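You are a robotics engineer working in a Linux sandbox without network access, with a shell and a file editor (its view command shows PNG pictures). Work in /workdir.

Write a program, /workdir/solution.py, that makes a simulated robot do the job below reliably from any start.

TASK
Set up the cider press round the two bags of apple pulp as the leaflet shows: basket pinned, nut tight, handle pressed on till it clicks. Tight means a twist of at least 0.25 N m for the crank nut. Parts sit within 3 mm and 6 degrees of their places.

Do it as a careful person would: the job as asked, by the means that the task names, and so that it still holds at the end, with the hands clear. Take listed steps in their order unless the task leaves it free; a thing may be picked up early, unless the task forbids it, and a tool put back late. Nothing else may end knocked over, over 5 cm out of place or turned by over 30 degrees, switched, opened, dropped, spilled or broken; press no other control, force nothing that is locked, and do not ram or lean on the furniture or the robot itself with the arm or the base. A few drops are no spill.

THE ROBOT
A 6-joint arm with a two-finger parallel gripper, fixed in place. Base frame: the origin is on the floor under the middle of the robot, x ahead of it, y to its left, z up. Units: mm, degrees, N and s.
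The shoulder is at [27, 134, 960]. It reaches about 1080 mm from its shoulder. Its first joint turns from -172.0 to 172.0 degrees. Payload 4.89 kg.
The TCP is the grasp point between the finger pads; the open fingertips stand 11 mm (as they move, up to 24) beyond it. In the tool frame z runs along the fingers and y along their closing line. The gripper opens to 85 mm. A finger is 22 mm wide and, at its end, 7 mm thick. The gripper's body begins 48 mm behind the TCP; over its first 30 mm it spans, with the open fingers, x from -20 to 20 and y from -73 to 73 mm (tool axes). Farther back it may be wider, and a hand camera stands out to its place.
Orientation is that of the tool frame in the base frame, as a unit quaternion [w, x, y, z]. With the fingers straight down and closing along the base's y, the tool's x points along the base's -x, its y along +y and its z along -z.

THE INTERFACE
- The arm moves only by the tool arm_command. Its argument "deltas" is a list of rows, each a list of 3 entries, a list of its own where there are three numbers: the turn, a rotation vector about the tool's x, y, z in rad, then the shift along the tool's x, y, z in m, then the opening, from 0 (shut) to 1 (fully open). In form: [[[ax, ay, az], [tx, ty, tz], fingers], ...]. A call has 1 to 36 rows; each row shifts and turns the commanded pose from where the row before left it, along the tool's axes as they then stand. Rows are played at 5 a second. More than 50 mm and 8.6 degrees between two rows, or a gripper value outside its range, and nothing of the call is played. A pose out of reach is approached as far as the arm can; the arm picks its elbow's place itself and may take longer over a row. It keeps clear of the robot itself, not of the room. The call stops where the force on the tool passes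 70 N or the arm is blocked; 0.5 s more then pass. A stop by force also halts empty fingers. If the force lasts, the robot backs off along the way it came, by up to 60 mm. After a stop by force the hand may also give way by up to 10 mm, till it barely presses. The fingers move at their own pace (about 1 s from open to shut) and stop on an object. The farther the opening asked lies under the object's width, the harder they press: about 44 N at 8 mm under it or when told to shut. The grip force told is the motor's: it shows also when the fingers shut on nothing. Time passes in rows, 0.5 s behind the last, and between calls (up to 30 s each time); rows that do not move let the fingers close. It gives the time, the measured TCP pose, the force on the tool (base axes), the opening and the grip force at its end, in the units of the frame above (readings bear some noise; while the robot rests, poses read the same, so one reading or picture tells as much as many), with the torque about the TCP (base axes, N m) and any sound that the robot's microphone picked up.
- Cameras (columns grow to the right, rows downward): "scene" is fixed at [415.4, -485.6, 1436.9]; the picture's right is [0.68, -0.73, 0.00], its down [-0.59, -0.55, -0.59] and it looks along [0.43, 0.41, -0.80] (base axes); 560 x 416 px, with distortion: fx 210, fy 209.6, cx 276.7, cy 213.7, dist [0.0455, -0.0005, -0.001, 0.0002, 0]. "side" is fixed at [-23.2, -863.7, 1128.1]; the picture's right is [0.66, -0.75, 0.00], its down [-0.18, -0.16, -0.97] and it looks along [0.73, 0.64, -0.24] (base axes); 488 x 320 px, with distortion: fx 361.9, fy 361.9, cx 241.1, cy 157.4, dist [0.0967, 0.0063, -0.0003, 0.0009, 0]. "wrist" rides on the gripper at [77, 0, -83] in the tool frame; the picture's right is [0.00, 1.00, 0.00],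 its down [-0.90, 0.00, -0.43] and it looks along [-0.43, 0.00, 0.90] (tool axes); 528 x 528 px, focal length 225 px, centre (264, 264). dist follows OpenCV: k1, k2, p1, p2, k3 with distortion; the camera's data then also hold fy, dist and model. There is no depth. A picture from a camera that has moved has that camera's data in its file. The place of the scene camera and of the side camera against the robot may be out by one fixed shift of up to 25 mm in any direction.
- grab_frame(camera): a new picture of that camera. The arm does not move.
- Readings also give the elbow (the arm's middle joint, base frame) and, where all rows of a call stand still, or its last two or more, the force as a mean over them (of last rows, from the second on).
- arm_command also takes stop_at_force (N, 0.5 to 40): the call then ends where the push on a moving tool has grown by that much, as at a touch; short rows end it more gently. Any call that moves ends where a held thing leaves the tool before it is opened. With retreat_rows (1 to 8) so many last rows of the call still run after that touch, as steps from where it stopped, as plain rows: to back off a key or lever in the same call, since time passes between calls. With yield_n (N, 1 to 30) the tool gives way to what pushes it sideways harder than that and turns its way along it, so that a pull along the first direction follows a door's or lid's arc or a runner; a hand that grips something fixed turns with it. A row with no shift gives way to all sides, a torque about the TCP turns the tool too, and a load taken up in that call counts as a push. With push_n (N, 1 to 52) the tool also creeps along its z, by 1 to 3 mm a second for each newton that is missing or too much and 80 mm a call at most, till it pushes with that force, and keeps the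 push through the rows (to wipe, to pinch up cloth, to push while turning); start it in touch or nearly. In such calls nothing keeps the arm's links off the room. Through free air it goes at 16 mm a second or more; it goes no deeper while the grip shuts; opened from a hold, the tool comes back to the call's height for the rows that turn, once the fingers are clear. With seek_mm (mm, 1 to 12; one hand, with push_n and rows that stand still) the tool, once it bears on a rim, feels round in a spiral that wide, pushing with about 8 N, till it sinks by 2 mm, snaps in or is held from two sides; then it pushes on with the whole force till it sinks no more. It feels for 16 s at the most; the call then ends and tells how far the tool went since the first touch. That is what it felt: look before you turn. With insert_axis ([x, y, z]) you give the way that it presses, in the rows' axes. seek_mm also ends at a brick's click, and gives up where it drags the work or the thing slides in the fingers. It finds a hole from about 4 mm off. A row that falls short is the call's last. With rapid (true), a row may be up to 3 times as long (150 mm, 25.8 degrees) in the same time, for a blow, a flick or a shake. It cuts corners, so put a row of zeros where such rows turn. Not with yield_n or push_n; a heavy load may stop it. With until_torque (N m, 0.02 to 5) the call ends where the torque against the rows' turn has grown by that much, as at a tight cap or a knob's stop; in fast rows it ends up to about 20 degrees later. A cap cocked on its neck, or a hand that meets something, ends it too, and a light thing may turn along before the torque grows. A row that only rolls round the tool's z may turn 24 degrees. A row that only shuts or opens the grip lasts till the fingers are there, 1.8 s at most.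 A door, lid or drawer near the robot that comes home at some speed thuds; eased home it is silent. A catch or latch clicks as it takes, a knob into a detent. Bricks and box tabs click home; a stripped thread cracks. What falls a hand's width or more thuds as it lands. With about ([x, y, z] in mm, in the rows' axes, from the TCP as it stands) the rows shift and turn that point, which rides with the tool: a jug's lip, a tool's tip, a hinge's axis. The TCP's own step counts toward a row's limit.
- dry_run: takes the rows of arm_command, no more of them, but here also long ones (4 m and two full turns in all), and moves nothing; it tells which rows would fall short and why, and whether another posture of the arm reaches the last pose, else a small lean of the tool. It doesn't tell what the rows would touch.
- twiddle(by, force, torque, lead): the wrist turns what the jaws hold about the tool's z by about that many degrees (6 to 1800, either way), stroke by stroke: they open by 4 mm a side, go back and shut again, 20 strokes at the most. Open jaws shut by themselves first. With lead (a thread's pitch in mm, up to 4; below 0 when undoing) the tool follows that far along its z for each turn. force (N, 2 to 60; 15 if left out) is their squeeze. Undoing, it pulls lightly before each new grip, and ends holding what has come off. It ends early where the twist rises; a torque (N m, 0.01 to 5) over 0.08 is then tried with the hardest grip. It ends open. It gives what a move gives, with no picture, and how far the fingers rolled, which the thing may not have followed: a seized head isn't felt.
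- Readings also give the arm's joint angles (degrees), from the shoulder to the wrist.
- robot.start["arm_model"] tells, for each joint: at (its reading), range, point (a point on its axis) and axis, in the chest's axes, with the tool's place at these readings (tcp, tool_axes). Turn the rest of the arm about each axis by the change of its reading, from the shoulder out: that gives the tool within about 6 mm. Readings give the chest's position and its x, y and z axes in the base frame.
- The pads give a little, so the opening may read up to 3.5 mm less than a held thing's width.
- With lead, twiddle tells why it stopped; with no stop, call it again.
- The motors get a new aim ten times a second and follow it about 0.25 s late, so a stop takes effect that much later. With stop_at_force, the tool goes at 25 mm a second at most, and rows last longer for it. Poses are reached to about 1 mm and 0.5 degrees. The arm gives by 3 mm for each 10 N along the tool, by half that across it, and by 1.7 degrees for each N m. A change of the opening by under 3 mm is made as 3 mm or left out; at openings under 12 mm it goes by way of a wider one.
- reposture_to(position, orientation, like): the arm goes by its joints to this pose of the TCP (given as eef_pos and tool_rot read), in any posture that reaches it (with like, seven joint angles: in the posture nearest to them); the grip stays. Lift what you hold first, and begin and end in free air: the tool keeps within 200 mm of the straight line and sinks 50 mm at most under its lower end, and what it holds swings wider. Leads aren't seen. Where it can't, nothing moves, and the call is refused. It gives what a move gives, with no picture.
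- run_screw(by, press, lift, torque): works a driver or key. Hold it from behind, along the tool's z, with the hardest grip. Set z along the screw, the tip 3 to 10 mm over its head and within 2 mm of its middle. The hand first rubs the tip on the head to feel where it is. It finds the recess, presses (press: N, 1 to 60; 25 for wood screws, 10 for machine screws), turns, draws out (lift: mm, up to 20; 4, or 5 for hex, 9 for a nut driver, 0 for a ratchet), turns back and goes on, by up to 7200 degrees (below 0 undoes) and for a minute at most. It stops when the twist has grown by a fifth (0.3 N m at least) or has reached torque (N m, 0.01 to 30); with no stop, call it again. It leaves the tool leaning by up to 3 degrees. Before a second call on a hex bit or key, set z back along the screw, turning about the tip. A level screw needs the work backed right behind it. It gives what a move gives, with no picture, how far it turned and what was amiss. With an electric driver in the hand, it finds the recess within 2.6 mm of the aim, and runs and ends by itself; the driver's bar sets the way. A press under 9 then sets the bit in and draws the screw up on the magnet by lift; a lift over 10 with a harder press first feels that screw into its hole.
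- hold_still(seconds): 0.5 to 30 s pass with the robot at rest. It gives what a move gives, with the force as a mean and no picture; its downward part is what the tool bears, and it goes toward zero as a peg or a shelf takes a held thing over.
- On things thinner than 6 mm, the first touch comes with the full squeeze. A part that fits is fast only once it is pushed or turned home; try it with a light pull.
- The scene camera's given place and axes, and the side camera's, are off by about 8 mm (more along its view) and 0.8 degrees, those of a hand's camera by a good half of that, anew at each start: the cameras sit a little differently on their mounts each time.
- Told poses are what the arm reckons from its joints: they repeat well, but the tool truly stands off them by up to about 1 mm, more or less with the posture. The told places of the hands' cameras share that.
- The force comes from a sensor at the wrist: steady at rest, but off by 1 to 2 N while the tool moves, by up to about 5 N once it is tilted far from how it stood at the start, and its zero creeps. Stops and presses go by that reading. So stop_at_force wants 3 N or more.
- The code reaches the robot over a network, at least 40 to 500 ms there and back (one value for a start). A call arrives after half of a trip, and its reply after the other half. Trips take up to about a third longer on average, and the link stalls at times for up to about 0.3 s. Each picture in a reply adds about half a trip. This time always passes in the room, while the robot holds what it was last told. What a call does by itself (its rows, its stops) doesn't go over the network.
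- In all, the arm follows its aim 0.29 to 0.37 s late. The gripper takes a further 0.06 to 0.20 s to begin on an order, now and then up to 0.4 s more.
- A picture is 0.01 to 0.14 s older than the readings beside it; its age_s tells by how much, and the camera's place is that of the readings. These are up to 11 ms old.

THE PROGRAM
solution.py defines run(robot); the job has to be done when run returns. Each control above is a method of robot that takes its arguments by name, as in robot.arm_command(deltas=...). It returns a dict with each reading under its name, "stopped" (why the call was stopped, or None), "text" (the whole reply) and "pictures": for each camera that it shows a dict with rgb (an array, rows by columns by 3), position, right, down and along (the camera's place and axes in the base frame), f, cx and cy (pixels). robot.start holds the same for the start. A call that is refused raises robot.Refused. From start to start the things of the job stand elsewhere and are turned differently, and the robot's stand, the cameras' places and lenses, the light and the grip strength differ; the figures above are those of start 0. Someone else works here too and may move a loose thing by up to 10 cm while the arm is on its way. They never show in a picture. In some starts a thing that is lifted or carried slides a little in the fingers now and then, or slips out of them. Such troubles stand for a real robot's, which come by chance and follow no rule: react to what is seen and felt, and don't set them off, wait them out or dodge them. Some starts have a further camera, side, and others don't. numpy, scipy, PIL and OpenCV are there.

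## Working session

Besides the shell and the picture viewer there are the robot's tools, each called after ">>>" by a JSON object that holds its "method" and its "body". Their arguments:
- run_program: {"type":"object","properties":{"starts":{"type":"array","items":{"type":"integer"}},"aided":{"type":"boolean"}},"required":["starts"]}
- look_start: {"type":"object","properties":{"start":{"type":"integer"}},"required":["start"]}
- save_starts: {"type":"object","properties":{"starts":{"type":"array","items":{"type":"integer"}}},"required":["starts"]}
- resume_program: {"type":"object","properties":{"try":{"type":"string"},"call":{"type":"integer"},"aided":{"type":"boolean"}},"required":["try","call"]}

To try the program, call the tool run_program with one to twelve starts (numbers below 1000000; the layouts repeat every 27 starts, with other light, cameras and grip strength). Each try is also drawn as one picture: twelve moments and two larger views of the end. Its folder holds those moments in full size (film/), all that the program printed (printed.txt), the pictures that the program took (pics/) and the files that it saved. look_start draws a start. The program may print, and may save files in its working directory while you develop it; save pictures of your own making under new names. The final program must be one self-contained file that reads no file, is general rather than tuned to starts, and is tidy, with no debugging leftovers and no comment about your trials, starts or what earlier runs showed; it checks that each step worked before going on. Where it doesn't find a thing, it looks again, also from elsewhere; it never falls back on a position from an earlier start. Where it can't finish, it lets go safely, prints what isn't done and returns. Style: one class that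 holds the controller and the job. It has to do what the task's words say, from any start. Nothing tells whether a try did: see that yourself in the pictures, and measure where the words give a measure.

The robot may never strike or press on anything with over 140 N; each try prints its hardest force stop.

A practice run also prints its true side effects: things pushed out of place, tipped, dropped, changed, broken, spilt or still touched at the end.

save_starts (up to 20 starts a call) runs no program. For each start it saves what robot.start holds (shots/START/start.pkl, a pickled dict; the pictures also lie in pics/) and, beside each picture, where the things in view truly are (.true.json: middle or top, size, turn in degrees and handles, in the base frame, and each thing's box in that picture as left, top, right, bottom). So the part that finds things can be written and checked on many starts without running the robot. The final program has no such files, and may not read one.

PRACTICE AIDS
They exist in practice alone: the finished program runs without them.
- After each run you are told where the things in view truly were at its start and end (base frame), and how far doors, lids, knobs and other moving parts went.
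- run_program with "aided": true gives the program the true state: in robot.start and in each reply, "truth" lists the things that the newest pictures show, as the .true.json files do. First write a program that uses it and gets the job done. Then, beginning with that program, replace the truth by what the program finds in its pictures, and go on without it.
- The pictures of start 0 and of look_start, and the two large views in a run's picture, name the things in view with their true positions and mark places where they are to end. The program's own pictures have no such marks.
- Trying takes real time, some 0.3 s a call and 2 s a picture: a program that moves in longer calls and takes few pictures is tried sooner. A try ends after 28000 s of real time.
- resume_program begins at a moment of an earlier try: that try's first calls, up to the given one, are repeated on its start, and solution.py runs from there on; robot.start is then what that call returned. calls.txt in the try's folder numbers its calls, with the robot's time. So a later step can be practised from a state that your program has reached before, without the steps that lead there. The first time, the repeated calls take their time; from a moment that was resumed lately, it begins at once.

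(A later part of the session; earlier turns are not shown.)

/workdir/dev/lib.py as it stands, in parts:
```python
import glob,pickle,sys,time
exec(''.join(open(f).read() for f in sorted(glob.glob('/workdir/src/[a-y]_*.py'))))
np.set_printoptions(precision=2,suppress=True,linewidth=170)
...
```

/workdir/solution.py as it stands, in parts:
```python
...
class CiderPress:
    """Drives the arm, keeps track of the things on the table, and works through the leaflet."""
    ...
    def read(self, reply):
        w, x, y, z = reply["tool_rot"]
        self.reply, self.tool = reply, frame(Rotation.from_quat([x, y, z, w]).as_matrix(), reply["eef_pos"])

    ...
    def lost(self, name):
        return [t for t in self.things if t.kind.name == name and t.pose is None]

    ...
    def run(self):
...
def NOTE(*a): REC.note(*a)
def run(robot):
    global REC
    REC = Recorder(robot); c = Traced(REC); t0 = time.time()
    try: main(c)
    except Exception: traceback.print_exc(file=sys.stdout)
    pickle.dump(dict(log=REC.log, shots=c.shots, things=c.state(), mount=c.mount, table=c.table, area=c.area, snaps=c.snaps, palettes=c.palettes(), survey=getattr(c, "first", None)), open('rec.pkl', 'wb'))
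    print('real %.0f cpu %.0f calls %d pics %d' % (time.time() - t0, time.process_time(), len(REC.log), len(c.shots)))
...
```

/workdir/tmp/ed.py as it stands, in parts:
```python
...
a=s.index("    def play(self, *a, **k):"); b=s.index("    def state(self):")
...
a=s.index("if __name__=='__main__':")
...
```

```bash
cd /workdir && cat src/f_press.py
```

```text
# ---------------------------------------------------------------- the controller and the job

SPINS = [turn("z", a) for a in range(0, 360, 15)]
FRONT = turn("z", 180)
SKEWS = (-40, -28, -14, 14, 28, 40)
SPREAD = 30  # the opening for pushing or drawing a thing with both fingertips
STOPOVER = 2.5  # what it costs to put a part down on the way and take it anew


def make_goal(place, landings, mouth=0, early=8, base=None, kind=None, label=None):
    """Where to put a thing: a place (in its base's frame, if it has one), the poses about it in which the
    thing may be let go, with their costs, the height at which it begins to fit closely, and how early it
    may come to rest. The leaflet's steps also name a kind of part, and hold the thing once it is there."""
    return SimpleNamespace(place=place, landings=landings, mouth=mouth, early=early, base=base, kind=kind, label=label, thing=None)


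def landings(offsets=((0, 0, 0),), spins=SPINS[:1], tilts=(0,)):
    ways = [(np.linalg.norm(offset) / 8 + tilt / 5, shift(*offset) @ turn("x", tilt) @ spin)
            for offset, tilt, spin in product(offsets, tilts, spins)]
    return sorted(ways, key=lambda way: way[0])


DROPPED_IN = landings([(0, 0, z) for z in (3, 6, 9, 12)], SPINS)


def leaflet_steps():
    def step(kind, label, x, z, spin, ways, mouth, early=2.5):
        return make_goal(shift(x, 0, z) @ spin, ways, mouth, early, None, kind, label)

    back, exact, any_turn = np.eye(4), landings(), landings(spins=SPINS)
    bag = landings([(0, y, 0) for y in (0, 3, 6, 12, 14)], tilts=(0, 5, 10))
    pin_height = PAN_FLOOR + EYE_TOP - PIN_SHAFT
    return [
        step("grid", "drain grid", 0, PAN_FLOOR, back, any_turn + DROPPED_IN, SPINDLE_TOP - PAN_FLOOR),
        step("bag", "back bag", 0, GRID_TOP, back, bag, 14),
        step("bag", "front bag", 0, GRID_TOP, FRONT, bag, 14),
        step("black half", "black basket half", 0, PAN_FLOOR, back, exact, 10),
        step("red half", "red basket half", 0, PAN_FLOOR, FRONT, exact, 10),
        step("pin", "left pin", -EYE_X, pin_height, back, DROPPED_IN, PIN_SHAFT),
        step("pin", "right pin", EYE_X, pin_height, back, DROPPED_IN, PIN_SHAFT),
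        step("board", "back board", 0, BAG_TOP, back, exact, 10),
        step("board", "front board", 0, BAG_TOP, FRONT, exact, 10),
        step("block", "left block", -BLOCK_X, BOARD_TOP, back, landings(spins=SPINS[::12]), 3, 4),
        step("block", "right block", BLOCK_X, BOARD_TOP, back, landings(spins=SPINS[::12]), 3, 4),
        step("plate", "thrust plate", 0, BLOCK_TOP, back, any_turn, SPINDLE_TOP - BLOCK_TOP),
        step("nut", "crank nut", 0, SPINDLE_TOP - 3, back, any_turn, 3, 4),
        step("handle", "crank handle", PEG_X, ARM_TOP, back, any_turn, PEG_TOP - ARM_TOP, 6)]


class CiderPress:
    """Drives the arm, keeps track of the things on the table, and works through the leaflet."""

    class Unfinished(Exception):
        """A step can't be done."""

    class Slipped(Exception):
        """The held thing has left the fingers."""

    def __init__(self, robot):
        self.robot, self.kit, self.steps = robot, make_kit(), leaflet_steps()
        self.read(robot.start)
        self.aim, self.jaws, self.clicks = self.tool, 85.0, 0
        self.mount, self.table, self.middle = np.eye(4), None, None
        self.area, self.background = np.zeros((0, 1, 2)), None
        self.things, self.pan, self.held, self.maps = [], None, None, {}

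    # ------------------------------------------------------------ moving

    def read(self, reply):
        w, x, y, z = reply["tool_rot"]
        self.reply, self.tool = reply, frame(Rotation.from_quat([x, y, z, w]).as_matrix(), reply["eef_pos"])

    def play(self, poses, **options):
        """Runs through the poses; tells whether the arm got to the last without a stop."""
        for first in range(0, len(poses), 36):
            rows = []
            for pose in poses[first:first + 36]:
                step, self.aim = inv(self.aim) @ pose, pose
                rows.append([Rotation.from_matrix(step[:3, :3]).as_rotvec().tolist(), (step[:3, 3] / 1000).tolist(), self.jaws / 85])
            self.read(self.robot.arm_command(deltas=rows, **options))
            self.clicks += any(sound in str(self.reply.get("heard")) for sound in ("snap", "click"))
            if self.reply["stopped"]:
                self.aim = self.tool
            if self.held is not None and self.reply["opening"] < self.held.width - 3.5:
                raise self.Slipped
            if self.reply["stopped"]:
                return False
        return True

    def set_jaws(self, opening):
        self.jaws = float(np.clip(opening, 0, 85))
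        self.play([self.aim])

    def glide(self, goal, step=20):
        """A straight move through free air, corrected once if it ends off its goal."""
        return self.play(between(self.aim, goal, step) + [goal]) and self.settle()

    def settle(self):
        goal = self.aim
        if distance(self.tool, goal) < 1.6 and angle_between(self.tool, goal) < 1:
            return True
        self.aim = self.tool
        return self.play(between(self.aim, goal, 10) + [goal])

    def feel(self, goal, force, slow=6):
        """A straight move that ends at a touch and creeps over its last mm; tells whether nothing was touched."""
        poses = between(self.aim, goal, 1.2, 1)
        fast = max(0, len(poses) - round(slow / 1.2))
        return self.play(poses[:fast][::-4][::-1] + poses[fast:], stop_at_force=force)

    def travel(self, goal):
        """Goes to the goal over whatever stands between; after a stop, once more from higher up."""
        for _ in range(2):
            if self.play(route(self.aim, goal, self.jaws, self.heights(self.held), self.load()) + [goal]) and self.settle():
                return
            NOTE("TRAVEL STOPPED")
            self.glide(self.above(self.aim, 80))
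        raise self.Unfinished("the arm's way is blocked")

    def above(self, tool, least):
        """The pose over the tool's from which it can travel."""
        rise = max(least, headroom(tool, self.jaws, self.heights(self.held), self.load()))
        return posture(*within_reach(stance(raised(tool, rise))))

    # ------------------------------------------------------------ what is where

    def scene(self, *without):
        return [(t.kind.shape, t.pose) for t in self.things if t.pose is not None and all(t is not w for w in without)]

    def heights(self, without=None):
        scene = self.scene(without)
        key = b"".join(pose.tobytes() for _, pose in scene)
        if key not in self.maps:
            self.maps = dict(list(self.maps.items())[-1:])
            ground = np.vstack([apply(pose, shape.vertices)[:, :2] for shape, pose in scene] + [self.area[:, 0], [(0, 400), (0, -400)]])
            self.maps[key] = height_map(scene, self.table, ConvexHull(ground).equations)
        return self.maps[key]

    def load(self):
        return None if self.held is None else apply(self.held.in_hand, self.held.kind.shape.coarse)

    def add(self, name, pose=None):
        self.things.append(SimpleNamespace(kind=self.kit[name], pose=pose, step=None, misses=[]))
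        return self.things[-1]

    def lies_flat(self, thing):
        return gap(thing.kind.shape, thing.pose, resting(thing.kind, thing.pose, self.table)) < 3

    def from_spindle(self, thing):
        return np.linalg.norm(apply(thing.pose, thing.kind.shape.middle)[:2] - self.pan.pose[:2, 3])

    # ------------------------------------------------------------ looking

    def look(self):
        pic = make_picture(self.robot.grab_frame(camera="wrist")["pictures"]["wrist"], self.reply["opening"], self.mount)
        self.tool = pic.told @ inv(CAMERA)
        if self.held is not None:
            self.held.pose = self.tool @ self.held.in_hand
        return pic

    def view(self, bearing, radius, height, yaw=0, lean=0):
        """Takes a picture from high over the table."""
        tool = shift(*SHOULDER[:2], height) @ turn("z", bearing) @ shift(radius, 0, 0) @ pointing(yaw, lean)
        goal = posture(*within_reach(stance(tool)))
        heights = self.heights(self.held) if self.things else height_map([(self.kit["pin"].shape, np.eye(4))], 0)
        self.play(route(self.aim, goal, self.jaws, heights, self.load()) + [goal])
        return self.look()

    def circle(self, point, away):
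        """Takes pictures of a point from several sides."""
        pics, side = [], 1 if roll_of(self.aim) > 0 else -1
        for yaw, lean in ((-110, -5), (-55, 20), (0, -15), (55, 20), (110, -5)):
            tool = pointing(heading(point - SHOULDER) + side * yaw, lean)
            tool[:3, 3] = point - apply(tool @ CAMERA, (0, away / 12, away))
            goal = self.above(tool, 0)
            if distance(goal, tool) < away / 2 and np.isfinite(strain(goal)):
                self.travel(goal)
                pics.append(self.look())
        return pics

    def find_pan(self):
        """Looks round for the pan; its size in the picture tells the table's height."""
        kind, best = self.kit["pan"], (0, None)
        bearing, _, height = stance(self.tool)[:3]
        side = 1 if bearing > 0 else -1
        for bearing in side * np.array([40, 0, -40, -80, 80, 20, -20]):
            pic = self.view(bearing, 600, max(height, 1130))
            paint(pic, 0, on_plane(pic, pic.centre, 0))
            for level in range(560, 940, 25):
                best = max([best] + suspects(pic, kind.shape, kind.rests, level, [], 2), key=lambda guess: guess[0])
            if best[0] > 1.2:
                break
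        if best[0] < 0.9:
            raise self.Unfinished("the press pan isn't to be seen")
        self.pan, self.table, self.middle = self.add("pan", best[1]), best[1][2, 3], best[1][:3, 3]

    def recalibrate(self, pics, reaches):
        parts = [t for t in self.things if t.pose is not None and t.kind.name != "leaflet"]
        self.mount, rise = calibrate(pics, parts, self.mount, reaches)
        self.table += rise

    def survey(self):
        """Finds the pan, the leaflet and every part, and calibrates the camera on them."""
        self.find_pan()
        bearing, radius = stance(frame(pointing(0)[:3, :3], self.pan.pose[:3, 3]))[:2]
        side = 1 if stance(self.tool)[0] > bearing else -1
        near, far, height = max(420, radius - 230), radius + 20, self.table + 340
        ring = [(40, near, 0, 0), (14, near, 0, 0), (-14, near, 0, 0), (-40, near, 0, 0), (-42, far, 0, 0), (-21, far, 40, 0),
                (-8, radius - 110, 10, 28), (8, radius - 110, -10, 28), (21, far, -40, 0), (42, far, 0, 0)]
        pics = [self.view(bearing + side * swing, reach, height, side * yaw, lean) for swing, reach, yaw, lean in ring]
        self.recalibrate(pics, (16, 16, 16, 12, 12, 12, 8, 8, 8, 6, 6, 6, 4, 4, 3))
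        self.refit_pan(pics, [self.pan.pose @ spin for spin in SPINS])
        self.recalibrate(pics, (6, 4, 4, 3))
        points = landmarks(pics[3:])
        count, pose = leaflet_pose(points[np.linalg.norm(points - self.pan.pose[:3, 3], axis=1) < 600], self.table)
        if count > 30:
            self.add("leaflet", pose)
        for name, kind in list(self.kit.items())[2:]:
            for _ in range(kind.count):
                self.add(name)
        self.search(pics, ("red half", "black half", "grid", "bag", "board", "plate", "nut"))
        self.recalibrate(pics, (6, 6, 4, 4, 3, 3))
        self.search(pics, self.kit)
        pics += self.circle(apply(self.pan.pose, (0, 0, 50)), 240)
        self.search(pics, self.kit)
        self.recalibrate(pics, (4, 4, 3, 3, 2, 2))
        self.background = learn_palettes(pics, self.scene())
        outline = np.vstack([apply(pose, shape.vertices)[:, :2] for shape, pose in self.scene()])
        self.area = cv2.convexHull(outline.astype(np.float32))
        missing = [t for t in self.things if t.pose is None and t.kind.name != "stand"]
        if missing:
            self.relocate(missing)

    def lost(self, name):
        return [t for t in self.things if t.kind.name == name and t.pose is None]

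    def search(self, pics, names):
        """Looks in the pictures for lost things of these kinds that lie flat on the table."""
        for pic in pics:
            paint(pic, self.table, self.middle)
        for name in filter(self.lost, names):
            kind, scene, count = self.kit[name], self.scene(), len(self.lost(name))
            guesses = [g for pic in pics for g in suspects(pic, kind.shape, kind.rests, self.table, scene, count + 3)]
            self.identify(pics, kind, guesses, 4 * count + 5, ON_TABLE)

    def search_anyhow(self, pics, kind):
        """Looks in the pictures for a lost thing that may lie any way up, also on the press."""
        low, high = self.area.min((0, 1)) - 80, self.area.max((0, 1)) + 80
        cell = np.clip(kind.shape.radius / 4, 6, 10)
        region = np.mgrid[low[0]:high[0]:cell, low[1]:high[1]:cell, self.table + 5:self.table + 210:cell].reshape(3, -1).T
        region = region[(region[:, 2] < self.table + 90) | (np.linalg.norm(region[:, :2] - self.pan.pose[:2, 3], axis=1) < 150)]
        support = colour_support(pics, kind.shape, self.scene(), self.background, self.table)
        self.identify(pics, kind, hunt(support, kind.shape, region), 16, ANYHOW)

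    def identify(self, pics, kind, guesses, most, stiffness):
        """Fits the best of the guesses, and gives the poses that hold up to the lost things of their kind."""
        tried, found, scene, shape = [], [], self.scene(), kind.shape
        for score, guess in sorted(guesses, key=lambda g: -g[0]):
            guess = guess if shape.round else righted(kind, guess)
            within = np.linalg.norm(guess[:2, 3] - SHOULDER[:2]) < 1150
            if within and len(tried) < most and all(gap(shape, guess, other) > 5 for other in tried):
                tried.append(guess)
                pose, quality, count = fit(pics, shape, guess, stiffness, scene, (8, 6, 6, 4, 3, 3))
                quality *= min(1, count / (0.2 * len(shape.points)))
                painted = paint_match(pics, shape, pose, scene)
                NOTE("cand", kind.name, "%.2f" % score, apply(pose, shape.middle).round(), pose[2, :3].round(2), "q %.2f p %.2f" % (quality, painted)) if quality > 0.36 and stiffness is ANYHOW else 0
                x, y, z = apply(inv(self.pan.pose) @ pose, shape.vertices).T
                if quality > 0.42 and painted > 0.35 and np.all(z > np.where(np.hypot(x, y) < 60, PAN_FLOOR, 0) - 4):
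                    found.append((quality * (1 + painted), pose))
        for merit, pose in sorted(found, key=lambda f: -f[0]):
            if self.lost(kind.name) and not overlaps(shape, pose, self.scene()):
                self.lost(kind.name)[0].merit = merit
                self.lost(kind.name)[0].pose = righted(kind, fit(pics, shape, pose, ANYHOW, scene)[0]) if stiffness is ANYHOW else pose

    # ------------------------------------------------------------ planning

    def mates(self, goal):
        """The parts in place that a goal's part fits into or onto."""
        steps = {"pin": self.steps[3:5], "handle": self.steps[-2:-1]}.get(goal.kind, [])
        return [step.thing for step in steps if step.thing is not None]

    def place_of(self, goal):
        """Where a goal is now, in the base frame. A pin's is between its two eyes, nearer the upper one."""
        if goal.kind is None:
            return goal.place if goal.base is None else goal.base.pose @ goal.place
        mates = self.mates(goal)
        if goal.kind == "handle":
            return mates[0].pose @ goal.place
        if len(mates) == 2:
            eyes = [apply(inv(self.pan.pose) @ half.pose, [(x, 0, 0) for x in (-EYE_X, EYE_X)]) for half in mates]
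            eye = np.average([pair[np.argmax(pair[:, 0] * goal.place[0, 3])] for pair in eyes], 0, (1, 2))
            return self.pan.pose @ shift(*eye[:2], goal.place[2, 3])
        return self.pan.pose @ goal.place

    def best_landing(self, thing, in_hand, width, goal):
        """The cost and the landing that suit the arm best when the thing is held so."""
        heights, load, best = self.heights(thing), apply(in_hand, thing.kind.shape.coarse), (np.inf, None)
        place, back = self.place_of(goal), inv(in_hand)
        for cost, landing in goal.landings:
            if cost < best[0]:
                tool = place @ landing @ back
                if goal.kind == "nut":
                    cost += np.inf if tool[2, 2] > -0.998 or width < NUT_HUB else abs(roll_of(tool) + 140) / 200
                cost += effort(tool, max(14, width + 6), heights, load)
                if cost < best[0]:
                    best = (cost, landing)
        return best

    def best_grasp(self, thing, options, goal, limit=np.inf):
        """The cost and the cheapest of the grasps that take the thing to the goal."""
        heights, best = self.heights(thing), (limit, None)
        for cost, grasp in sorted(((g.cost + strain(thing.pose @ g.tool), g) for g in options), key=lambda option: option[0]):
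            if cost >= best[0]:
                break
            cost = grasp.cost + effort(thing.pose @ grasp.tool, grasp.opening, heights)
            if cost < best[0]:
                cost += self.best_landing(thing, grasp.in_hand, grasp.width, goal)[0]
                if cost < best[0]:
                    best = (cost, grasp)
        return best

    def free_spots(self, thing):
        """Roomy spots on the table, handy for the arm, best first."""
        heights, radius = self.heights(thing), thing.kind.shape.radius
        room = cv2.distanceTransform((heights.levels[TIGHT] < self.table + 1).astype(np.uint8), cv2.DIST_L2, 5)
        spots = []
        for i, j in product(*[range(0, n, 12) for n in room.shape]):
            spot = heights.corner + (i, j)
            if room[i, j] > radius + 10 and cv2.pointPolygonTest(self.area, tuple(spot), True) > radius + 12:
                reach, carry = np.linalg.norm(spot - SHOULDER[:2]), np.linalg.norm(spot - thing.pose[:2, 3])
                spots.append((abs(reach - 620) / 100 + carry / 400 - min(room[i, j] - radius, 80) / 30, spot))
        chosen = []
        for _, spot in sorted(spots, key=lambda s: s[0]):
            if len(chosen) < 10 and all(np.linalg.norm(spot - other) > 60 for other in chosen):
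                chosen.append(spot)
        return [shift(*spot, self.table) for spot in chosen]

    def table_stops(self, thing):
        """Goals that lay the thing flat on the table."""
        rests = thing.kind.rests[::2]
        ways = landings(spins=SPINS if len(rests) == 1 else SPINS[:1])
        return [make_goal(spot @ rest, ways) for spot in self.free_spots(thing) for rest in rests]

    def stand_stops(self, thing):
        """Goals that set a pin upright in a pin stand."""
        stands = [t for t in self.things if t.kind.name == "stand" and t.pose is not None and distance(t.pose, thing.pose) > 15]
        return [make_goal(shift(0, 0, STAND_TOP - PIN_SHAFT), DROPPED_IN, PIN_SHAFT, 2.5, stand)
                for stand in stands if thing.kind.name == "pin"]

    def tipping_stops(self, thing):
        """Goals that stand the thing on the table as nearly upright as can be, to fall flat when let go."""
        tilts = product((20, 40, 60, 90, 135, 180), (1, -1), "xy")
        ways = [(tilt / 6, spin @ lying(thing.kind.shape, turn(axis, sign * tilt))) for tilt, sign, axis in tilts for spin in SPINS[::2]]
        return [make_goal(spot, ways, early=12, label="tipped") for spot in self.free_spots(thing)[:3]]

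    def plan(self, thing, step):
        """(cost, grasp, goal): a grasp that brings the thing to the step's place, or to a stopover from where
        another grasp can. With no step, any place on the table will do."""
        best, heights = (np.inf, None, None), self.heights(thing)
        for makeshift, skews in [(False, (0,)), (True, (0,))] + [(True, SKEWS)] * bool(self.lies_flat(thing)):
            options = [g for g in grasps(thing.kind, thing.pose, self.table, makeshift, skews)
                       if np.isfinite(effort(thing.pose @ g.tool, g.opening, heights))]
            for grasp, miss in product(options, thing.misses):
                grasp.cost += distance(grasp.tool, miss) < 8 and angle_between(grasp.tool, miss) < 18
            if step is not None and skews is not SKEWS:
                best = (*self.best_grasp(thing, options, step), step)
            for stops_for in (self.table_stops, self.stand_stops) if step is not None else (self.table_stops,):
                if options and best[0] > STOPOVER + 1:
                    best = self.best_stopover(thing, options, stops_for(thing), step, best)
            if best[1] is not None:
                return best
        if options and not self.lies_flat(thing):
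            best = self.best_stopover(thing, options, self.tipping_stops(thing), None, best)
        return best

    def best_stopover(self, thing, options, stops, step, best):
        """Improves on a plan by way of one of the stops, in all of which the thing lies alike."""
        heights, second = self.heights(thing), []
        for grasp in grasps(thing.kind, self.place_of(stops[0]), self.table) if stops and step is not None else ():
            grasp.cost += self.best_landing(thing, grasp.in_hand, grasp.width, step)[0]
            if STOPOVER + grasp.cost < best[0]:
                second.append(grasp)
        for stop in stops:
            onward = (g.cost + effort(self.place_of(stop) @ g.tool, g.opening, heights) for g in second)
            onward = STOPOVER + min(onward, default=0 if step is None else np.inf)
            if onward < best[0]:
                cost, grasp = self.best_grasp(thing, options, stop, best[0] - onward - 0.1)
                if grasp is not None:
                    best = (cost + onward, grasp, stop)
        return best

    def draw_ways(self, thing):
        """(cost, heading, length) of the ways along which a thing can be drawn, nearer or into the open."""
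        shape, others = thing.kind.shape, self.heights(thing)
        points, middle = apply(thing.pose, shape.coarse) + (0, 0, 1), apply(thing.pose, shape.middle)
        bearing, radius = heading(middle - SHOULDER), np.linalg.norm((middle - SHOULDER)[:2])
        wanted, slack = max(50, radius - 860), max(0, intrusion(others, TIGHT, points)) + 2
        for aside in range(-168, 181, 12):
            out, brushes = towards(bearing + aside), []
            for length in np.arange(10, wanted + 10, 10):
                there = (middle - length * out)[:2]
                if (intrusion(others, TIGHT, points - length * out) > slack or cv2.pointPolygonTest(self.area, tuple(there), True) < 0
                        or np.linalg.norm(there - SHOULDER[:2]) > max(850, radius + 5)):
                    break
                brushes.append(intrusion(others, CLEAR, points - length * out) > 0)
                cost = max(0, wanted - length) / 15 + 3 * np.mean(brushes) + np.ptp(points @ out) / 15
                if length >= 30:
                    yield cost + abs(aside) / (30 if radius > 850 else 150), bearing + aside, length

    def plan_draw(self, thing):
        """(tool, pull): where to set the fingertips behind a thing that can't be taken, and how to draw it."""
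        shape, others, fingers = thing.kind.shape, self.heights(thing), hand_points(SPREAD)[0]
        own, best = height_map([(shape, thing.pose)], self.table), (np.inf, None, None)
        middle, (low, high) = apply(thing.pose, shape.middle), np.quantile(apply(thing.pose, shape.vertices)[:, 2], (0, 1))
        stances = list(product(np.arange(low + 4, high - 6, 12), range(-25, 56, 20), SPINS[::6]))
        for (cost, yaw, length), (level, lean, spin) in product(sorted(self.draw_ways(thing)), stances):
            out, tool = towards(yaw), shift(*middle) @ pointing(yaw, lean) @ spin
            tool = raised(tool, level - apply(tool, fingers)[:, 2].min())
            cost += (level - low) / 20 + (lean < 0) + 2 * abs(spin[0, 1])
            if cost + strain(tool) < best[0]:
                while intrusion(own, NEAR, apply(tool, fingers)) > -0.3:
                    tool = shift(*2 * out) @ tool
                cost += effort(tool, SPREAD, self.heights())
                way = (shift(*-run * out) @ tool for run in np.arange(10, length + 1, 10))
                if cost < best[0] and all(np.isfinite(effort(pose, SPREAD, others)) for pose in way):
                    best = (cost, tool, -length * out)
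        return best[1:]
```

```bash
cd /workdir && sed -n 1,290p src/g_handle.py
```

```text
    # ------------------------------------------------------------ keeping track

    def unseat(self, thing):
        if thing.step is not None:
            thing.step.thing = thing.step = None

    def relocate(self, lost):
        """Looks for things that aren't where they were: first round their last place, then all over."""
        NOTE("relocate", [t.kind.name for t in lost])
        point = np.r_[(self.middle if lost[0].pose is None else lost[0].pose[:3, 3])[:2], self.table + 60]
        for thing in lost:
            self.unseat(thing)
            thing.pose = None
        self.jaws = 85.0
        for tries, pics in enumerate(self.search_views(point)):
            self.search(pics, self.kit)
            for thing in lost:
                if thing.pose is None and thing.kind.shape.palette is not None and tries and len(pics) > 1:
                    self.search_anyhow(pics, thing.kind)
            if not any(self.lost(thing.kind.name) for thing in lost):
                NOTE("found", [(tries, apply(inv(self.pan.pose) @ t.pose, t.kind.shape.middle), t.pose[2, :3].round(2)) for t in lost])
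                return
        NOTE("not found")

    def search_views(self, point):
        """Sets of pictures, each taken when the one before hasn't helped."""
        bearing, radius = stance(frame(pointing(0)[:3, :3], point))[:2]
        yield [self.view(bearing + swing, max(380, radius - back), self.table + 290) for swing, back in ((-7, 90), (7, 20))]
        yield self.circle(point, 360)
        yield self.circle(apply(self.pan.pose, (0, 0, 100)), 300)
        bearing = heading(self.middle - SHOULDER)
        for side in (1, -1):
            yield [self.view(bearing + side * swing, reach, self.table + 340, 0, lean)
                   for swing, reach, lean in ((0, 520, 0), (20, 520, 0), (42, 520, 0), (42, 760, 0), (24, 760, 10), (6, 760, 10))]

    def confirm(self, thing, pic):
        """Checks in a picture that the thing and its loose neighbours lie where they were; finds them again if not."""
        paint(pic, self.table, self.middle)
        lost = []
        for other in [thing] + [t for t in self.things[1:] if t is not thing and t.pose is not None and t.step is None]:
            if other.kind.name != "leaflet" and distance(other.pose, thing.pose) < 250:
                shape, scene = other.kind.shape, self.scene(other)
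                pose, quality, count = fit([pic], shape, other.pose, ON_TABLE, scene, (5, 4, 3, 3))
                merit = quality * paint_match([pic], shape, pose, scene)
                NOTE("confirm", other.kind.name, "%.2f %.2f" % (quality, merit), count, "%.1f" % gap(shape, pose, other.pose))
                if other is thing and merit > 0.2 and quality > 0.33 and gap(shape, pose, thing.pose) < 5:
                    thing.pose = pose
                elif other is thing or (count > 0.15 * len(shape.points) and merit < 0.12):
                    lost.append(other)
        if lost:
            self.relocate(lost)
        return not lost

    def regard(self, pic):
        """Finds how the held thing sits in the fingers; tells whether it has slid."""
        thing, axes = self.held, self.tool[:3, :3]
        shape, scene, before = thing.kind.shape, self.scene(thing), self.tool @ thing.gripped
        sight = np.r_[unit(apply(before, shape.middle) - pic.pose[:3, 3]), 0, 0, 0]
        depth, pads = 180 * np.outer(sight, sight), self.tool @ shift(0, 0, fingertip(thing.width) - 6)
        firm, loose = freedom((1, 0.4, 1), (0.7, 1, 0.7), axes) + depth, freedom((2, 0.5, 2), (1.5, 4, 1.5), axes)
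        slim = thing.kind.name in ("pin", "handle", "block")
        if slim:  # one picture tells little of a slim thing's distance and swing
            firm = loose = freedom((1.5, 0.4, 1.5), (0.3, 0.3, 0.3), axes) + depth
        pose, quality, _ = refit([pic], shape, before, firm, loose, scene)
        if quality < 0.75 * thing.quality and not slim:
            ways = product((0, 4, 9), (0, -8, 8, -18, 18), (0, -4, 4) if shape.radius > 55 else (0,))
            guesses = [raised(pads @ turn("y", swing) @ turn("z", spin) @ inv(pads) @ before, -sink) for sink, swing, spin in ways]
            pose, quality, _ = refit([pic], shape, before, firm, loose, scene, guesses)
        change = inv(pads) @ pose @ inv(before) @ pads
        NOTE("in hand %.2f (%.2f; %d)" % (quality, thing.quality, 0), _, change[:3, 3], np.degrees(Rotation.from_matrix(change[:3, :3]).as_rotvec()))
        if quality < 0.3:
            return False
        thing.pose, thing.in_hand, thing.quality = pose, inv(self.tool) @ pose, quality
        slid = distance(change, np.eye(4)) > 2.2 or angle_between(change, np.eye(4)) > 4
        if slid:
            thing.gripped = thing.in_hand
        return slid

    def follow(self, base, pics):
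        """Refits the pan or a stand; tells whether it may still be there."""
        shape = base.kind.shape
        pose, quality, count = fit(pics, shape, base.pose, freedom((1, 1, 0.1), (0.05, 0.05, 1)), self.scene(base), (4, 3, 2, 2))
        NOTE(base.kind.name, "%.2f" % quality, count, (inv(base.pose) @ pose)[:3, 3], "%.2f" % heading((inv(base.pose) @ pose)[:, 0]))
        if quality > 0.3 and count > 0.1 * len(shape.points):
            self.carry_along(base, pose)
        return quality > 0.2 or count < 40

    def follow_mates(self, goal, pic):
        for mate in self.mates(goal):
            stiffness = freedom((0.7, 0.7, 0.1), (0.05, 0.05, 1))
            pose, quality, count = fit([pic], mate.kind.shape, mate.pose, stiffness, self.scene(mate), (4, 3, 2, 2))
            NOTE("mate %.2f" % quality, count, pose[:2, 3] - mate.pose[:2, 3], "%.1f" % angle_between(pose, mate.pose))
            if quality > 0.28 and count > 80:
                mate.pose = levelled(pose, mate.pose[2, 3])

    def refit_pan(self, pics, guesses):
        shape = self.pan.kind.shape
        for pic in pics:
            paint(pic, self.table, self.middle)
        fits = [fit(pics, shape, guess, ON_TABLE, (), (10, 7, 5, 3)) for guess in guesses]
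        NOTE("turned", np.array([100 * t[1] * (1 + paint_match(pics, shape, t[0], ())) for t in fits[:24]]).round())
        self.carry_along(self.pan, max(fits, key=lambda f: f[1] * (1 + paint_match(pics, shape, f[0], ())))[0])

    def carry_along(self, base, pose):
        """Notes a new pose of the pan or a stand; the parts on the pan go with it."""
        before, base.pose = base.pose, levelled(pose, self.table)
        for thing in self.things:
            if base is self.pan and thing.step is not None and thing is not self.held:
                thing.pose = base.pose @ inv(before) @ thing.pose

    def misfit(self, step):
        """A step's part's offset from its place, and the angle by which it is turned or tilted."""
        off, shape = inv(self.place_of(step)) @ step.thing.pose, step.thing.kind.shape
        spin = 0 if shape.round or step.kind == "nut" else wrapped(heading(off[:, 0]), 180 if step.kind == "block" else 360)
        return apply(off, shape.middle) - shape.middle, max(abs(spin), np.degrees(np.arccos(min(1, off[2, 2]))))

    def inspect(self, step):
        """Refits a part that has been let go at its place; gives the fit's merit."""
        thing, pic = step.thing, self.look()
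        self.follow(self.pan, [pic])
        paint(pic, self.table, self.middle)
        shape, scene = thing.kind.shape, self.scene(thing)
        guess = levelled(thing.pose, self.place_of(step)[2, 3])
        stiffness = freedom((0.7, 0.7, 4) if step.kind in ("pin", "handle") else (2, 2, 0.5), (1, 1, 3))
        thing.pose, quality, count = refit([pic], shape, guess, stiffness, stiffness, scene)
        merit = quality * paint_match([pic], shape, thing.pose, scene)
        NOTE("misfit", step.label, "%.2f %.2f" % (quality, merit), count, *self.misfit(step))
        return merit if count > 20 else 0.2

    def audit(self):
        """Looks at the press from several sides. A part that has left its place is loose again."""
        NOTE("audit")
        self.jaws = 85.0
        pics = self.circle(apply(self.pan.pose, (0, 0, 90)), 280)
        if not self.follow(self.pan, pics):
            self.refit_pan(pics[:2], [shift(x, y, 0) @ self.pan.pose for x, y in product(range(-108, 109, 18), repeat=2)])
            self.refit_pan(pics, [self.pan.pose @ spin for spin in SPINS[:3] + SPINS[-2:]])
        firm, loose, lost = freedom((1, 1, 0.3), (0.3, 0.3, 1)), freedom((4, 4, 2), (3, 3, 8)), []
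        for step in [s for s in self.steps[:-2] if s.thing is not None]:
            thing = step.thing
            pose, quality, count = refit(pics, thing.kind.shape, thing.pose, firm, loose, self.scene(thing))
            if count > 0.3 * len(thing.kind.shape.points):
                thing.pose = pose if quality > 0.35 else thing.pose
                offset, angle = self.misfit(step)
                NOTE("audited", step.label, "%.2f %.2f" % (quality, count / len(thing.kind.shape.points)), offset, "%.1f" % angle)
                if quality < 0.22:
                    lost.append(thing)
                elif np.linalg.norm(offset) > 2.8 or angle > 5.5:
                    NOTE("AMISS", step.label)
                    self.unseat(thing)
        if lost:
            self.relocate(lost)

    # ------------------------------------------------------------ handling

    def take(self, thing, grasp):
        """Shuts the fingers on a thing; tells whether they hold it."""
        self.jaws = 85.0
        self.travel(self.above(thing.pose @ grasp.tool, 55))
        if not self.confirm(thing, self.look()):
            return False
        tool, shape = thing.pose @ grasp.tool, thing.kind.shape
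        self.set_jaws(grasp.opening)
        self.glide(raised(tool, min(30, self.aim[2, 3] - tool[2, 3])))
        if self.feel(tool, 6, 2.4) or self.tool[2, 3] < tool[2, 3] + 2:
            pose, quality, count = fit([self.look()], shape, thing.pose, freedom((1, 1, 0.1), (0.05, 0.05, 2)), self.scene(thing), (5, 4, 3, 3))
            NOTE("at grasp %.2f" % quality, count, pose[:3, 3] - thing.pose[:3, 3], "%.1f" % angle_between(pose, thing.pose), "tool off", (inv(tool) @ self.tool)[:3, 3])
            if quality > 0.2 and gap(shape, pose, thing.pose) < 4:
                self.set_jaws(grasp.width - (4 if thing.kind.name == "bag" else 9))
                NOTE("width", grasp.width, self.reply["opening"])
                if abs(self.reply["opening"] - grasp.width) < 3:
                    self.unseat(thing)
                    thing.in_hand = thing.gripped = squared(inv(self.tool) @ pose @ grasp.tool) @ grasp.in_hand
                    thing.pose, thing.planned = self.tool @ thing.in_hand, grasp.in_hand
                    self.held, thing.width, thing.quality = thing, grasp.width, quality
                    return True
                self.set_jaws(grasp.opening)
        NOTE("MISSED")
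        thing.misses.append(grasp.tool)
        self.glide(self.above(tool, 55))
        return False

    def lift(self):
        """Lifts the held thing clear; tells whether it is still held well enough to be carried."""
        thing = self.held
        pads, before = shift(0, 0, fingertip(thing.width) - 6), thing.in_hand
        self.glide(self.above(self.aim, 15), 8)
        self.regard(self.look())
        slid = inv(pads) @ thing.in_hand @ inv(before) @ pads
        return distance(slid, np.eye(4)) < (2.2 if thing.kind.name == "pin" else 3.5) and angle_between(slid, np.eye(4)) < 9

    def approach(self, goal):
        """Carries the held thing over its goal; gives the landing chosen, or None if there is none."""
        thing = self.held
        landing = self.best_landing(thing, thing.in_hand, thing.width, goal)[1]
        if landing is None and gap(thing.kind.shape, thing.in_hand, thing.planned) < 3:
            landing = self.best_landing(thing, thing.planned, thing.width, goal)[1]
        NOTE("no landing") if landing is None else NOTE("landing", landing[:3, 3], "%.0f" % np.degrees(np.arccos(min(1, landing[2, 2]))))
        if landing is not None:
            self.travel(self.above(self.place_of(goal) @ landing @ inv(thing.in_hand), max(3, goal.mouth + 5 - landing[2, 3])))
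        return landing

    def bring(self, goal):
        """Carries the held thing to its goal and lowers it in; tells whether it got down."""
        thing, base, landing = self.held, self.pan if goal.kind else goal.base, self.approach(goal)
        offsets = [(0, 0)] * 2 + [r * towards(a + 45 * k)[:2] for k, r in enumerate((1.3, 2.4)) for a in (0, 180, 90, 270)]
        for _ in range(16):
            if landing is None or not offsets:
                break
            pic = self.look()
            slid = self.regard(pic)
            if base is not None and not self.follow(base, [pic]):
                NOTE("BASE GONE")
                base.pose = base.pose if base is self.pan else None
                break
            if slid and goal.mouth == PIN_SHAFT:
                break
            if slid:
                landing = self.approach(goal)
                continue
            self.follow_mates(goal, pic)
            tool = shift(*offsets[0], 0) @ self.place_of(goal) @ landing @ inv(thing.in_hand)
            height, low = self.aim[2, 3] - tool[2, 3], max(3, goal.mouth + 5 - landing[2, 3])
            self.glide(raised(tool, height))
            if height > low + 12 and self.feel(raised(tool, low), 6, 0):
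                continue
            if height <= low + 12:
                self.feel(raised(tool, -0.7), 5, 4)
            NOTE("lowered", np.array(offsets[0]), self.tool[:3, 3] - tool[:3, 3])
            early = max(goal.early, 11 - landing[2, 3]) if goal.mouth == PIN_SHAFT else goal.early
            if self.tool[2, 3] < tool[2, 3] + early:
                if goal.kind in ("bag", "black half", "red half", "board", "block") and landing[2, 2] > 0.999:
                    self.centre(goal, landing)
                return True
            self.play(between(self.aim, raised(self.aim, 4), 2))
            offsets.pop(0)
        self.glide(self.above(self.aim, 5), 8)
        return False

    def centre(self, step, landing):
        """Looks at the held thing where it has come down, and slides it onto its landing."""
        thing, pic = self.held, self.look()
        self.follow(self.pan, [pic])
        target, stiffness = self.place_of(step) @ landing, freedom((1.5, 1.5, 0.3), (0.5, 0.5, 2))
        guess = levelled(thing.pose, target[2, 3])
        pose, quality, count = fit([pic], thing.kind.shape, guess, stiffness, self.scene(thing), (5, 3, 3, 2, 2))
        pose = levelled(pose, target[2, 3]) if quality > 0.3 and count > 50 else guess
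        thing.in_hand = inv(self.tool) @ pose
        NOTE("centre %.2f" % quality, count, (inv(target) @ guess)[:2, 3], (inv(target) @ pose)[:2, 3], "%.1f %.1f" % (heading((inv(target) @ guess)[:, 0]), heading((inv(target) @ pose)[:, 0])))
        for _ in range(3):
            now = levelled(self.tool @ thing.in_hand, target[2, 3])
            if not 0.9 < gap(thing.kind.shape, now, target) < 8:
                break
            if not self.play([raised(target @ inv(now) @ self.aim, 0.4)] * 2, stop_at_force=5):
                break
        NOTE("centred", _, (inv(target) @ self.tool @ thing.in_hand)[:3, 3], "%.1f" % heading((inv(target) @ self.tool @ thing.in_hand)[:, 0]))

    def let_go(self):
        """Opens the fingers a little and takes the hand away; backward first if one finger is under the thing."""
        thing, self.held = self.held, None
        thing.pose = self.tool @ thing.in_hand
        self.set_jaws(max(14, thing.width + 6))
        self.glide(self.aim @ shift(0, 0, -30) if abs(self.aim[2, 1]) > 0.3 else raised(self.aim, 20), 5)
        self.glide(self.above(self.aim, 25))
        self.set_jaws(85)

    def leave_at(self, stop):
        """Lets go of the held thing at a stopover, and notes how it then lies."""
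        thing = self.held
        self.let_go()
        if stop.base is not None:
            thing.pose = shift(*stop.base.pose[:2, 3], self.place_of(stop)[2, 3]) @ turn("z", heading(thing.pose[:, 0]))
        elif stop.label == "tipped":
            self.relocate([thing])
        else:
            thing.pose = resting(thing.kind, thing.pose, self.table)

    def set_aside(self, *stops):
        """Puts the held thing on the table: at one of these stops if it can, else on a free spot."""
        thing = self.held
        for stops_for in (lambda _: stops, self.table_stops, self.tipping_stops):
            costed = [(self.best_landing(thing, thing.in_hand, thing.width, stop)[0], stop) for stop in stops_for(thing)]
            for cost, stop in sorted(costed, key=lambda c: c[0])[:2]:
                if np.isfinite(cost) and self.bring(stop):
                    self.leave_at(stop)
                    return
        raise self.Unfinished(f"there is no place to put the {thing.kind.name} down")

    def draw_in(self, thing):
```

```bash
cd /workdir && sed -n 290,570p src/g_handle.py
```

```text
    def draw_in(self, thing):
        """Draws a thing that can't be taken nearer or into the open; tells whether there is a way to."""
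        tool, pull = self.plan_draw(thing)
        NOTE("draw in", thing.kind.name, pull)
        if tool is None:
            return False
        self.jaws = 85.0
        self.travel(self.above(tool, 55))
        if self.confirm(thing, self.look()):
            self.set_jaws(SPREAD)
            if self.feel(tool, 6, 2.4):
                self.feel(shift(*pull) @ tool, 15, 0)
                thing.pose = shift(*self.tool[:2, 3] - tool[:2, 3], 0) @ thing.pose
                self.glide(shift(*-3 * unit(pull)) @ self.aim)
            self.glide(self.above(self.aim, 55))
            self.relocate([thing])
        return True

    def push_bag(self, step):
        """Slides a bag home with both fingertips against its round side."""
        heights, place = self.heights(step.thing), self.place_of(step)
        back, options = shift(*place[:3, 1] * (self.misfit(step)[0][1] + 4)), []
        for side, lean in product((1, -1), (0, 10, 20, -10, -20)):
            tool = place @ pointing(-90 * side, lean * side)
            edge = (-11 * side, 0, fingertip(SPREAD) - (20 if lean < 0 else 0))
            tool[:3, 3] = apply(place, (0, 54.7, 22 if lean >= 0 else 48)) - tool[:3, :3] @ edge
            options.append((effort(tool, SPREAD, heights) + effort(back @ tool, SPREAD, heights) + (lean < 0), tool))
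        cost, tool = min(options, key=lambda o: o[0])
        NOTE("push bag", cost)
        if np.isfinite(cost):
            self.jaws = SPREAD
            self.travel(self.above(back @ tool, 35))
            if self.feel(back @ tool, 5, 0):
                self.feel(tool, 8, 20)
                self.glide(back @ tool, 4)
                step.thing.pose = place
            self.glide(self.above(back @ tool, 45))
            self.set_jaws(85)

    def press_down(self, step, forces):
        """Presses on a part's top with the shut fingertips, harder each time, till it is down or has clicked.
        Tells how far its top then stands over where it should."""
        thing, place = step.thing, self.place_of(step)
        top, heights = shift(*place[:2, 3], place[2, 3] + thing.kind.shape.vertices[:, 2].max()), self.heights(thing)
        tools = [top @ pointing(yaw, lean) @ shift(11 * np.sign(lean), 0, -fingertip(0))
                 for yaw in range(0, 360, 15) for lean in (0, 10, -10, 20, -20)]
        tool = min(tools, key=lambda t: effort(raised(t, 1.5), 0, heights) + abs(roll_of(t) - roll_of(self.aim)) / 400 + 60 * (1 + t[2, 2]))
        self.jaws = 0.0
        self.travel(self.above(tool, 25))
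        self.feel(raised(tool, -5), 4, 9)
        for force in forces:
            if self.clicks if step.kind == "handle" else self.tool[2, 3] < tool[2, 3] + 1.5:
                break
            if self.tool[2, 3] < tool[2, 3] - 3.5:
                break
            if force > 40:
                self.play([self.aim] * 10, push_n=force)
            else:
                self.feel(raised(tool, -0.7 * force), force, 40)
        proud = self.tool[2, 3] - tool[2, 3]
        NOTE("pressed", self.tool[:3, 3] - tool[:3, 3])
        self.aim = self.tool
        self.glide(self.above(tool, 45))
        self.set_jaws(85)
        thing.pose = shift(*place[:3, 3]) @ turn("z", heading(thing.pose[:, 0]))
        return proud

    def regrip_nut(self, nut):
        """Opens, lifts the hand over the crank, turns back by half turns and takes the hub again."""
        back = 180 * int((roll_of(self.aim) + ROLL) / 180)
        nut.in_hand = turn("z", back) @ nut.in_hand
        low, self.held = nut.pose @ inv(nut.in_hand), None
        self.set_jaws(nut.width + 12)
        high = raised(low, 33)
        self.play(between(self.aim, high @ turn("z", back), 17) + [high @ turn("z", a) for a in range(back - 20, -1, -20)] + [high])
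        self.settle()
        down = self.feel(low, 8, 0)
        if down:
            self.set_jaws(nut.width - 12)
        self.held = nut
        if not down or abs(self.reply["opening"] - nut.width) > 3:
            raise self.Slipped

    def screw(self, nut):
        """Runs the held nut down the spindle by half turns till it is tight."""
        zero, height = self.reply["wrist_torque"][2], None
        for _ in range(24):
            start, span = self.aim, max(5, ROLL - 25 - roll_of(self.aim))
            free = self.play([start @ turn("z", a) for a in np.linspace(0, span, math.ceil(span / 8.2) + 1)[1:]], push_n=5, until_torque=0.15)
            self.aim, now = self.tool, self.tool @ nut.in_hand
            height = now[2, 3] - self.table if height is None else max(PLATE_TOP, height - PITCH * span / 360)
            NOTE("stroke", "%.0f" % span, "z %.1f %.1f" % (height, now[2, 3] - self.table))
            nut.pose = shift(*self.pan.pose[:2, 3], self.table + height) @ turn("z", heading(now[:, 0]))
            nut.in_hand = turn("z", heading(nut.in_hand[:, 0])) @ turn("x", 180) @ shift(0, 0, -fingertip(NUT_HUB) - 2)
            while not free and roll_of(self.aim) < ROLL:
                self.play([self.aim @ turn("z", 3)])
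                if self.reply["wrist_torque"][2] - zero > TIGHT_TORQUE:
                    return
            self.regrip_nut(nut)
        raise self.Unfinished("the crank nut doesn't get tight")

    def find_crank(self, nut):
        """Finds which way the crank points; tells whether the nut is down on the thrust plate."""
        pic = self.look()
        self.follow(self.pan, [pic])
        seat, stiffness = shift(*self.pan.pose[:2, 3], self.table + PLATE_TOP), freedom((0.5, 0.5, 1), (0.05, 0.05, 10))
        fits = [fit([pic], nut.kind.shape, seat @ turn("z", heading(nut.pose[:, 0]) + a), stiffness, self.scene(nut), (8, 5, 4, 3, 2, 2))
                for a in range(-32, 33, 8)]
        pose, quality, count = max(fits, key=lambda f: f[1])
        NOTE("crank %.2f" % quality, count, (inv(self.pan.pose) @ pose)[:3, 3], heading(pose[:, 0]), heading(nut.pose[:, 0]))
        nut.pose = pose
        return quality > 0.35 and abs(pose[2, 3] - seat[2, 3]) < 2.5

    # ------------------------------------------------------------ the job

    def finish(self, step, merit):
        """Nudges or presses home a part that lies at its place and was seen there with this merit.
        If it then isn't home, the step is open again."""
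        thing = step.thing
        for _ in range(3):
            offset, angle = self.misfit(step)
            if step.kind == "bag" and merit > 0.1 and 1.5 < offset[1] < 17 and abs(offset[2]) < 3:
                self.push_bag(step)
                merit = self.inspect(step)
        offset, angle = self.misfit(step)
        if step.kind == "pin":
            there = home = merit > 0.4 and offset[2] < 1.5 or -2.5 < self.press_down(step, (5, 15, 30)) < 2
        elif step.kind == "handle":
            self.press_down(step, (20, 40, 52))
            there = home = self.clicks > 0
        else:
            there, home = merit > 0.1, np.linalg.norm(offset) < 2.1 and angle < 4.5
        if not there:
            self.relocate([thing])
        elif not home:
            NOTE("NOT HOME")
            self.unseat(thing)

    def on_axis(self, thing, step, play):
        """Whether a thing stands upright within so many mm of the vertical through a step's place."""
        off = inv(self.place_of(step)) @ thing.pose
        return off[2, 2] > 0.98 and np.linalg.norm(off[:2, 3]) < play and -20 < off[2, 3] < 14

    def move(self, thing, grasp, goal):
        """Takes a thing and puts it at the goal, or else down on the table."""
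        if not self.take(thing, grasp):
            return
        origin = [make_goal(resting(thing.kind, thing.pose, self.table), landings())] if self.lies_flat(thing) else []
        if not (goal.kind == "nut" and self.on_axis(thing, goal, 2.5)):
            if not self.lift() and origin:
                NOTE("put back")
                self.set_aside(*origin)
                return
            self.clicks = 0
            if not self.bring(goal):
                thing.misses.append(grasp.tool)
                at_press = self.from_spindle(thing) < 120
                self.set_aside(*origin)
                if at_press:
                    self.audit()
                return
        if goal.kind is None:
            self.leave_at(goal)
            return
        if goal.kind == "nut":
            self.screw(thing)
        goal.thing, thing.step = thing, goal
        self.let_go()
        if goal.kind != "nut":
            self.finish(goal, self.inspect(goal))
        elif not self.find_crank(thing):
            self.relocate([thing])

    def recover(self, thing, step):
        """Finds a thing that has left the fingers, and sees what it did to the press."""
        self.held, thing.pose = None, self.tool @ thing.in_hand
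        NOTE("SLIPPED", thing.kind.name, (inv(self.pan.pose) @ thing.pose)[:3, 3])
        near = self.from_spindle(thing) < 120 + thing.kind.shape.radius
        self.set_jaws(min(85, thing.width + 10))
        self.glide(self.above(self.aim, 40))
        self.relocate([thing])
        if thing.pose is not None and step is not None and step.kind != "nut":
            if self.on_axis(thing, step, 17 if step.kind == "bag" else 3):
                step.thing, thing.step = thing, step
                self.finish(step, 1)
        if near:
            self.audit()

    def shift_one(self, things, step):
        """Moves the handiest of the things toward the step's place, or with no step to the table.
        Tells whether there is a way to."""
        plans = [(*self.plan(thing, step), thing) for thing in things]
        cost, grasp, goal, thing = min(plans, key=lambda plan: plan[0])
        if grasp is not None:
            NOTE("=====", step and step.label, "cost %.1f" % cost, "lean %.0f" % np.degrees(np.arccos(min(1, -(thing.pose @ grasp.tool)[2, 2]))), "w", grasp.width, grasp.tool[:3, 3], goal is not step and (goal.label, self.place_of(goal)[:3, 3]))
            try:
                self.move(thing, grasp, goal)
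            except self.Slipped:
                self.recover(thing, step)
            return True
        if thing.step is not None:
            return False
        seated = [s.thing for s in self.steps if s.thing is not None]
        hemmed_in = self.from_spindle(thing) < 95 and 1 < len(seated) < len(self.steps) - 1
        NOTE("STUCK", thing.kind.name, hemmed_in)
        return hemmed_in and self.shift_one(seated[-1:], None) or self.draw_in(thing)

    def fetch_early(self):
        """Brings forward the parts from which the press, once built, would bar the hand."""
        press = [(self.kit[step.kind].shape, self.pan.pose @ step.place @ spin)
                 for step in self.steps[:-1] for spin in (SPINS[::6] if step.kind == "nut" else SPINS[:1])]
        built = height_map(press + [(t.kind.shape, t.pose) for t in self.things if t.kind.name in ("pan", "leaflet")], self.table)
        for thing, _ in product([t for t in self.things if t.kind.name in [step.kind for step in self.steps[5:]]], range(3)):
            if thing.pose is not None and self.from_spindle(thing) < 260:
                if not any(np.isfinite(effort(thing.pose @ g.tool, g.opening, built)) for g in grasps(thing.kind, thing.pose, self.table)):
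                    NOTE("EARLY", thing.kind.name)
                    self.shift_one([thing], None)

    def advance(self, step):
        """One move toward a step: takes off what covers its place, clears what has strayed onto the press,
        or brings its part."""
        later = self.steps[[s is step for s in self.steps].index(True):]
        covers = [s.thing for s in later if s.thing is not None and step.kind not in (s.kind, "pin")]
        if covers and covers[-1].kind.name in ("nut", "handle"):
            raise self.Unfinished(f"the {step.label} has shifted under the tight nut")
        if self.lost(step.kind):
            self.relocate(self.lost(step.kind))
        loose = [t for t in self.things if t.step is None and t.pose is not None and t.kind.grips]
        strays = [t for t in loose if t.kind.name != step.kind and self.from_spindle(t) < 95]
        parts = [t for t in loose if t.kind.name == step.kind]
        things = covers[-1:] or strays or [t for t in parts if not self.lies_flat(t)] or parts
        if not things:
            raise self.Unfinished(f"the {step.label} isn't to be found")
        if not self.shift_one(things, None if covers or strays else step):
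            raise self.Unfinished(f"the {things[0].kind.name} can't be taken where it lies")

    def assemble(self):
        """Works at the first open step till there is none left, also after a last look at the press."""
        moves = dict.fromkeys([step.label for step in self.steps], 0)
        while todo := [step for step in self.steps if step.thing is None]:
            moves[todo[0].label] += 1
            if moves[todo[0].label] > 14:
                raise self.Unfinished(f"the {todo[0].label} can't be got into place")
            self.advance(todo[0])
            if all(step.thing is not None for step in self.steps):
                self.audit()

    def withdraw(self):
        """Puts down what the hand still holds, and takes the open hand up and away from the press."""
        with suppress(self.Unfinished, self.Slipped):
            if self.held is not None and self.from_spindle(self.held) > 15:
                self.set_aside()
        with suppress(self.Slipped):
            if self.held is not None:
                self.feel(raised(self.aim, -200), 5, 0)
                self.let_go()
        self.held, self.jaws = None, 85.0
        if self.pan is not None:
            self.glide(self.above(self.aim, 20))
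            self.view(heading(self.middle - SHOULDER), 450, self.table + 350)

    def run(self):
        try:
            self.survey()
            self.fetch_early()
            self.assemble()
        except (self.Unfinished, self.robot.Refused) as trouble:
            print(f"Stopped: {trouble}.")
        self.withdraw()
        undone = [step.label for step in self.steps if step.thing is None]
        print("Not in place: " + ", ".join(undone) + "." if undone else "The press is set up: basket pinned, nut tight, handle clicked on.")
```

```bash
cd /workdir && cat > dev/final.py <<'EOF'
"""Builds the final solution.py from src/ without the development notes."""
import ast, glob, sys
src = "".join(open(f).read() for f in sorted(glob.glob("/workdir/src/[a-y]_*.py")))
src = src.replace("                self.lost(kind.name)[0].merit = merit\n", "")
lines = src.split("\n")
drop = set()
for node in ast.walk(ast.parse(src)):
    if isinstance(node, ast.Expr) and lines[node.lineno - 1].lstrip().startswith("NOTE("):
        drop |= set(range(node.lineno - 1, node.end_lineno))
out = "\n".join(l for i, l in enumerate(lines) if i not in drop).rstrip("\n")
out += "\n\n\ndef run(robot):\n    CiderPress(robot).run()\n"
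tree = ast.parse(out)
assert "NOTE" not in out
# names that are set but never read, per function
for fn in [n for n in ast.walk(tree) if isinstance(n, ast.FunctionDef)]:
    names = [n for n in ast.walk(fn) if isinstance(n, ast.Name)]
    stored = {n.id for n in names if isinstance(n.ctx, ast.Store)}
    loaded = {n.id for n in names if isinstance(n.ctx, ast.Load)}
    args = {a.arg for a in fn.args.args} - {"self"}
    if (stored | args) - loaded - {"_"}:
        print("unused in", fn.name, (stored | args) - loaded - {"_"})
top = {t.id for n in tree.body if isinstance(n, ast.Assign) for x in n.targets for t in ast.walk(x) if isinstance(t, ast.Name)}
top |= {n.name for n in ast.walk(tree) if isinstance(n, ast.FunctionDef)}
top |= {a.asname or a.name for n in tree.body if isinstance(n, (ast.Import, ast.ImportFrom)) for a in n.names}
used = {n.id for n in ast.walk(tree) if isinstance(n, ast.Name) and isinstance(n.ctx, ast.Load)} | {n.attr for n in ast.walk(tree) if isinstance(n, ast.Attribute)}
print("unused globals", top - used - {"__init__"})
print("longest lines", sorted((len(l) for l in out.split("\n")), reverse=True)[:12], "lines", out.count("\n"), "over120", sum(len(l) > 120 for l in out.split("\n")))
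open(sys.argv[1] if len(sys.argv) > 1 else "/workdir/solution.py", "w").write(out)
EOF
python3 dev/final.py tmp/final_test.py; python3 -m pyflakes tmp/final_test.py 2>&1 | head; python3 -m black --version 2>&1 | head -1; ls runs | tail -30; ls runs/$(ls runs | tail -1)
```

```text
unused in identify {'score', 'merit'}
unused in take {'count'}
unused in find_crank {'count'}
unused in shift_one {'cost'}
unused globals set()
longest lines [144, 144, 142, 140, 140, 140, 140, 139, 137, 137, 136, 135] lines 1908 over120 57
python3.13: No module named pyflakes
python3.13: No module named black
018_start47
018_start48
018_start50
018_start54
018_start56
018_start57
018_start58
018_start59
018_start61
019_start52
019_start62
019_start63
019_start65
019_start71
019_start72
020_start78
020_start80
020_start87
020_start89
020_start91
020_start93
020_start94
021_start68
021_start76
021_start81
021_start82
021_start83
021_start84
021_start85
022_start82
calls.txt
film
film.png
log.txt
pics
printed.txt
rec.pkl
solution.py
```

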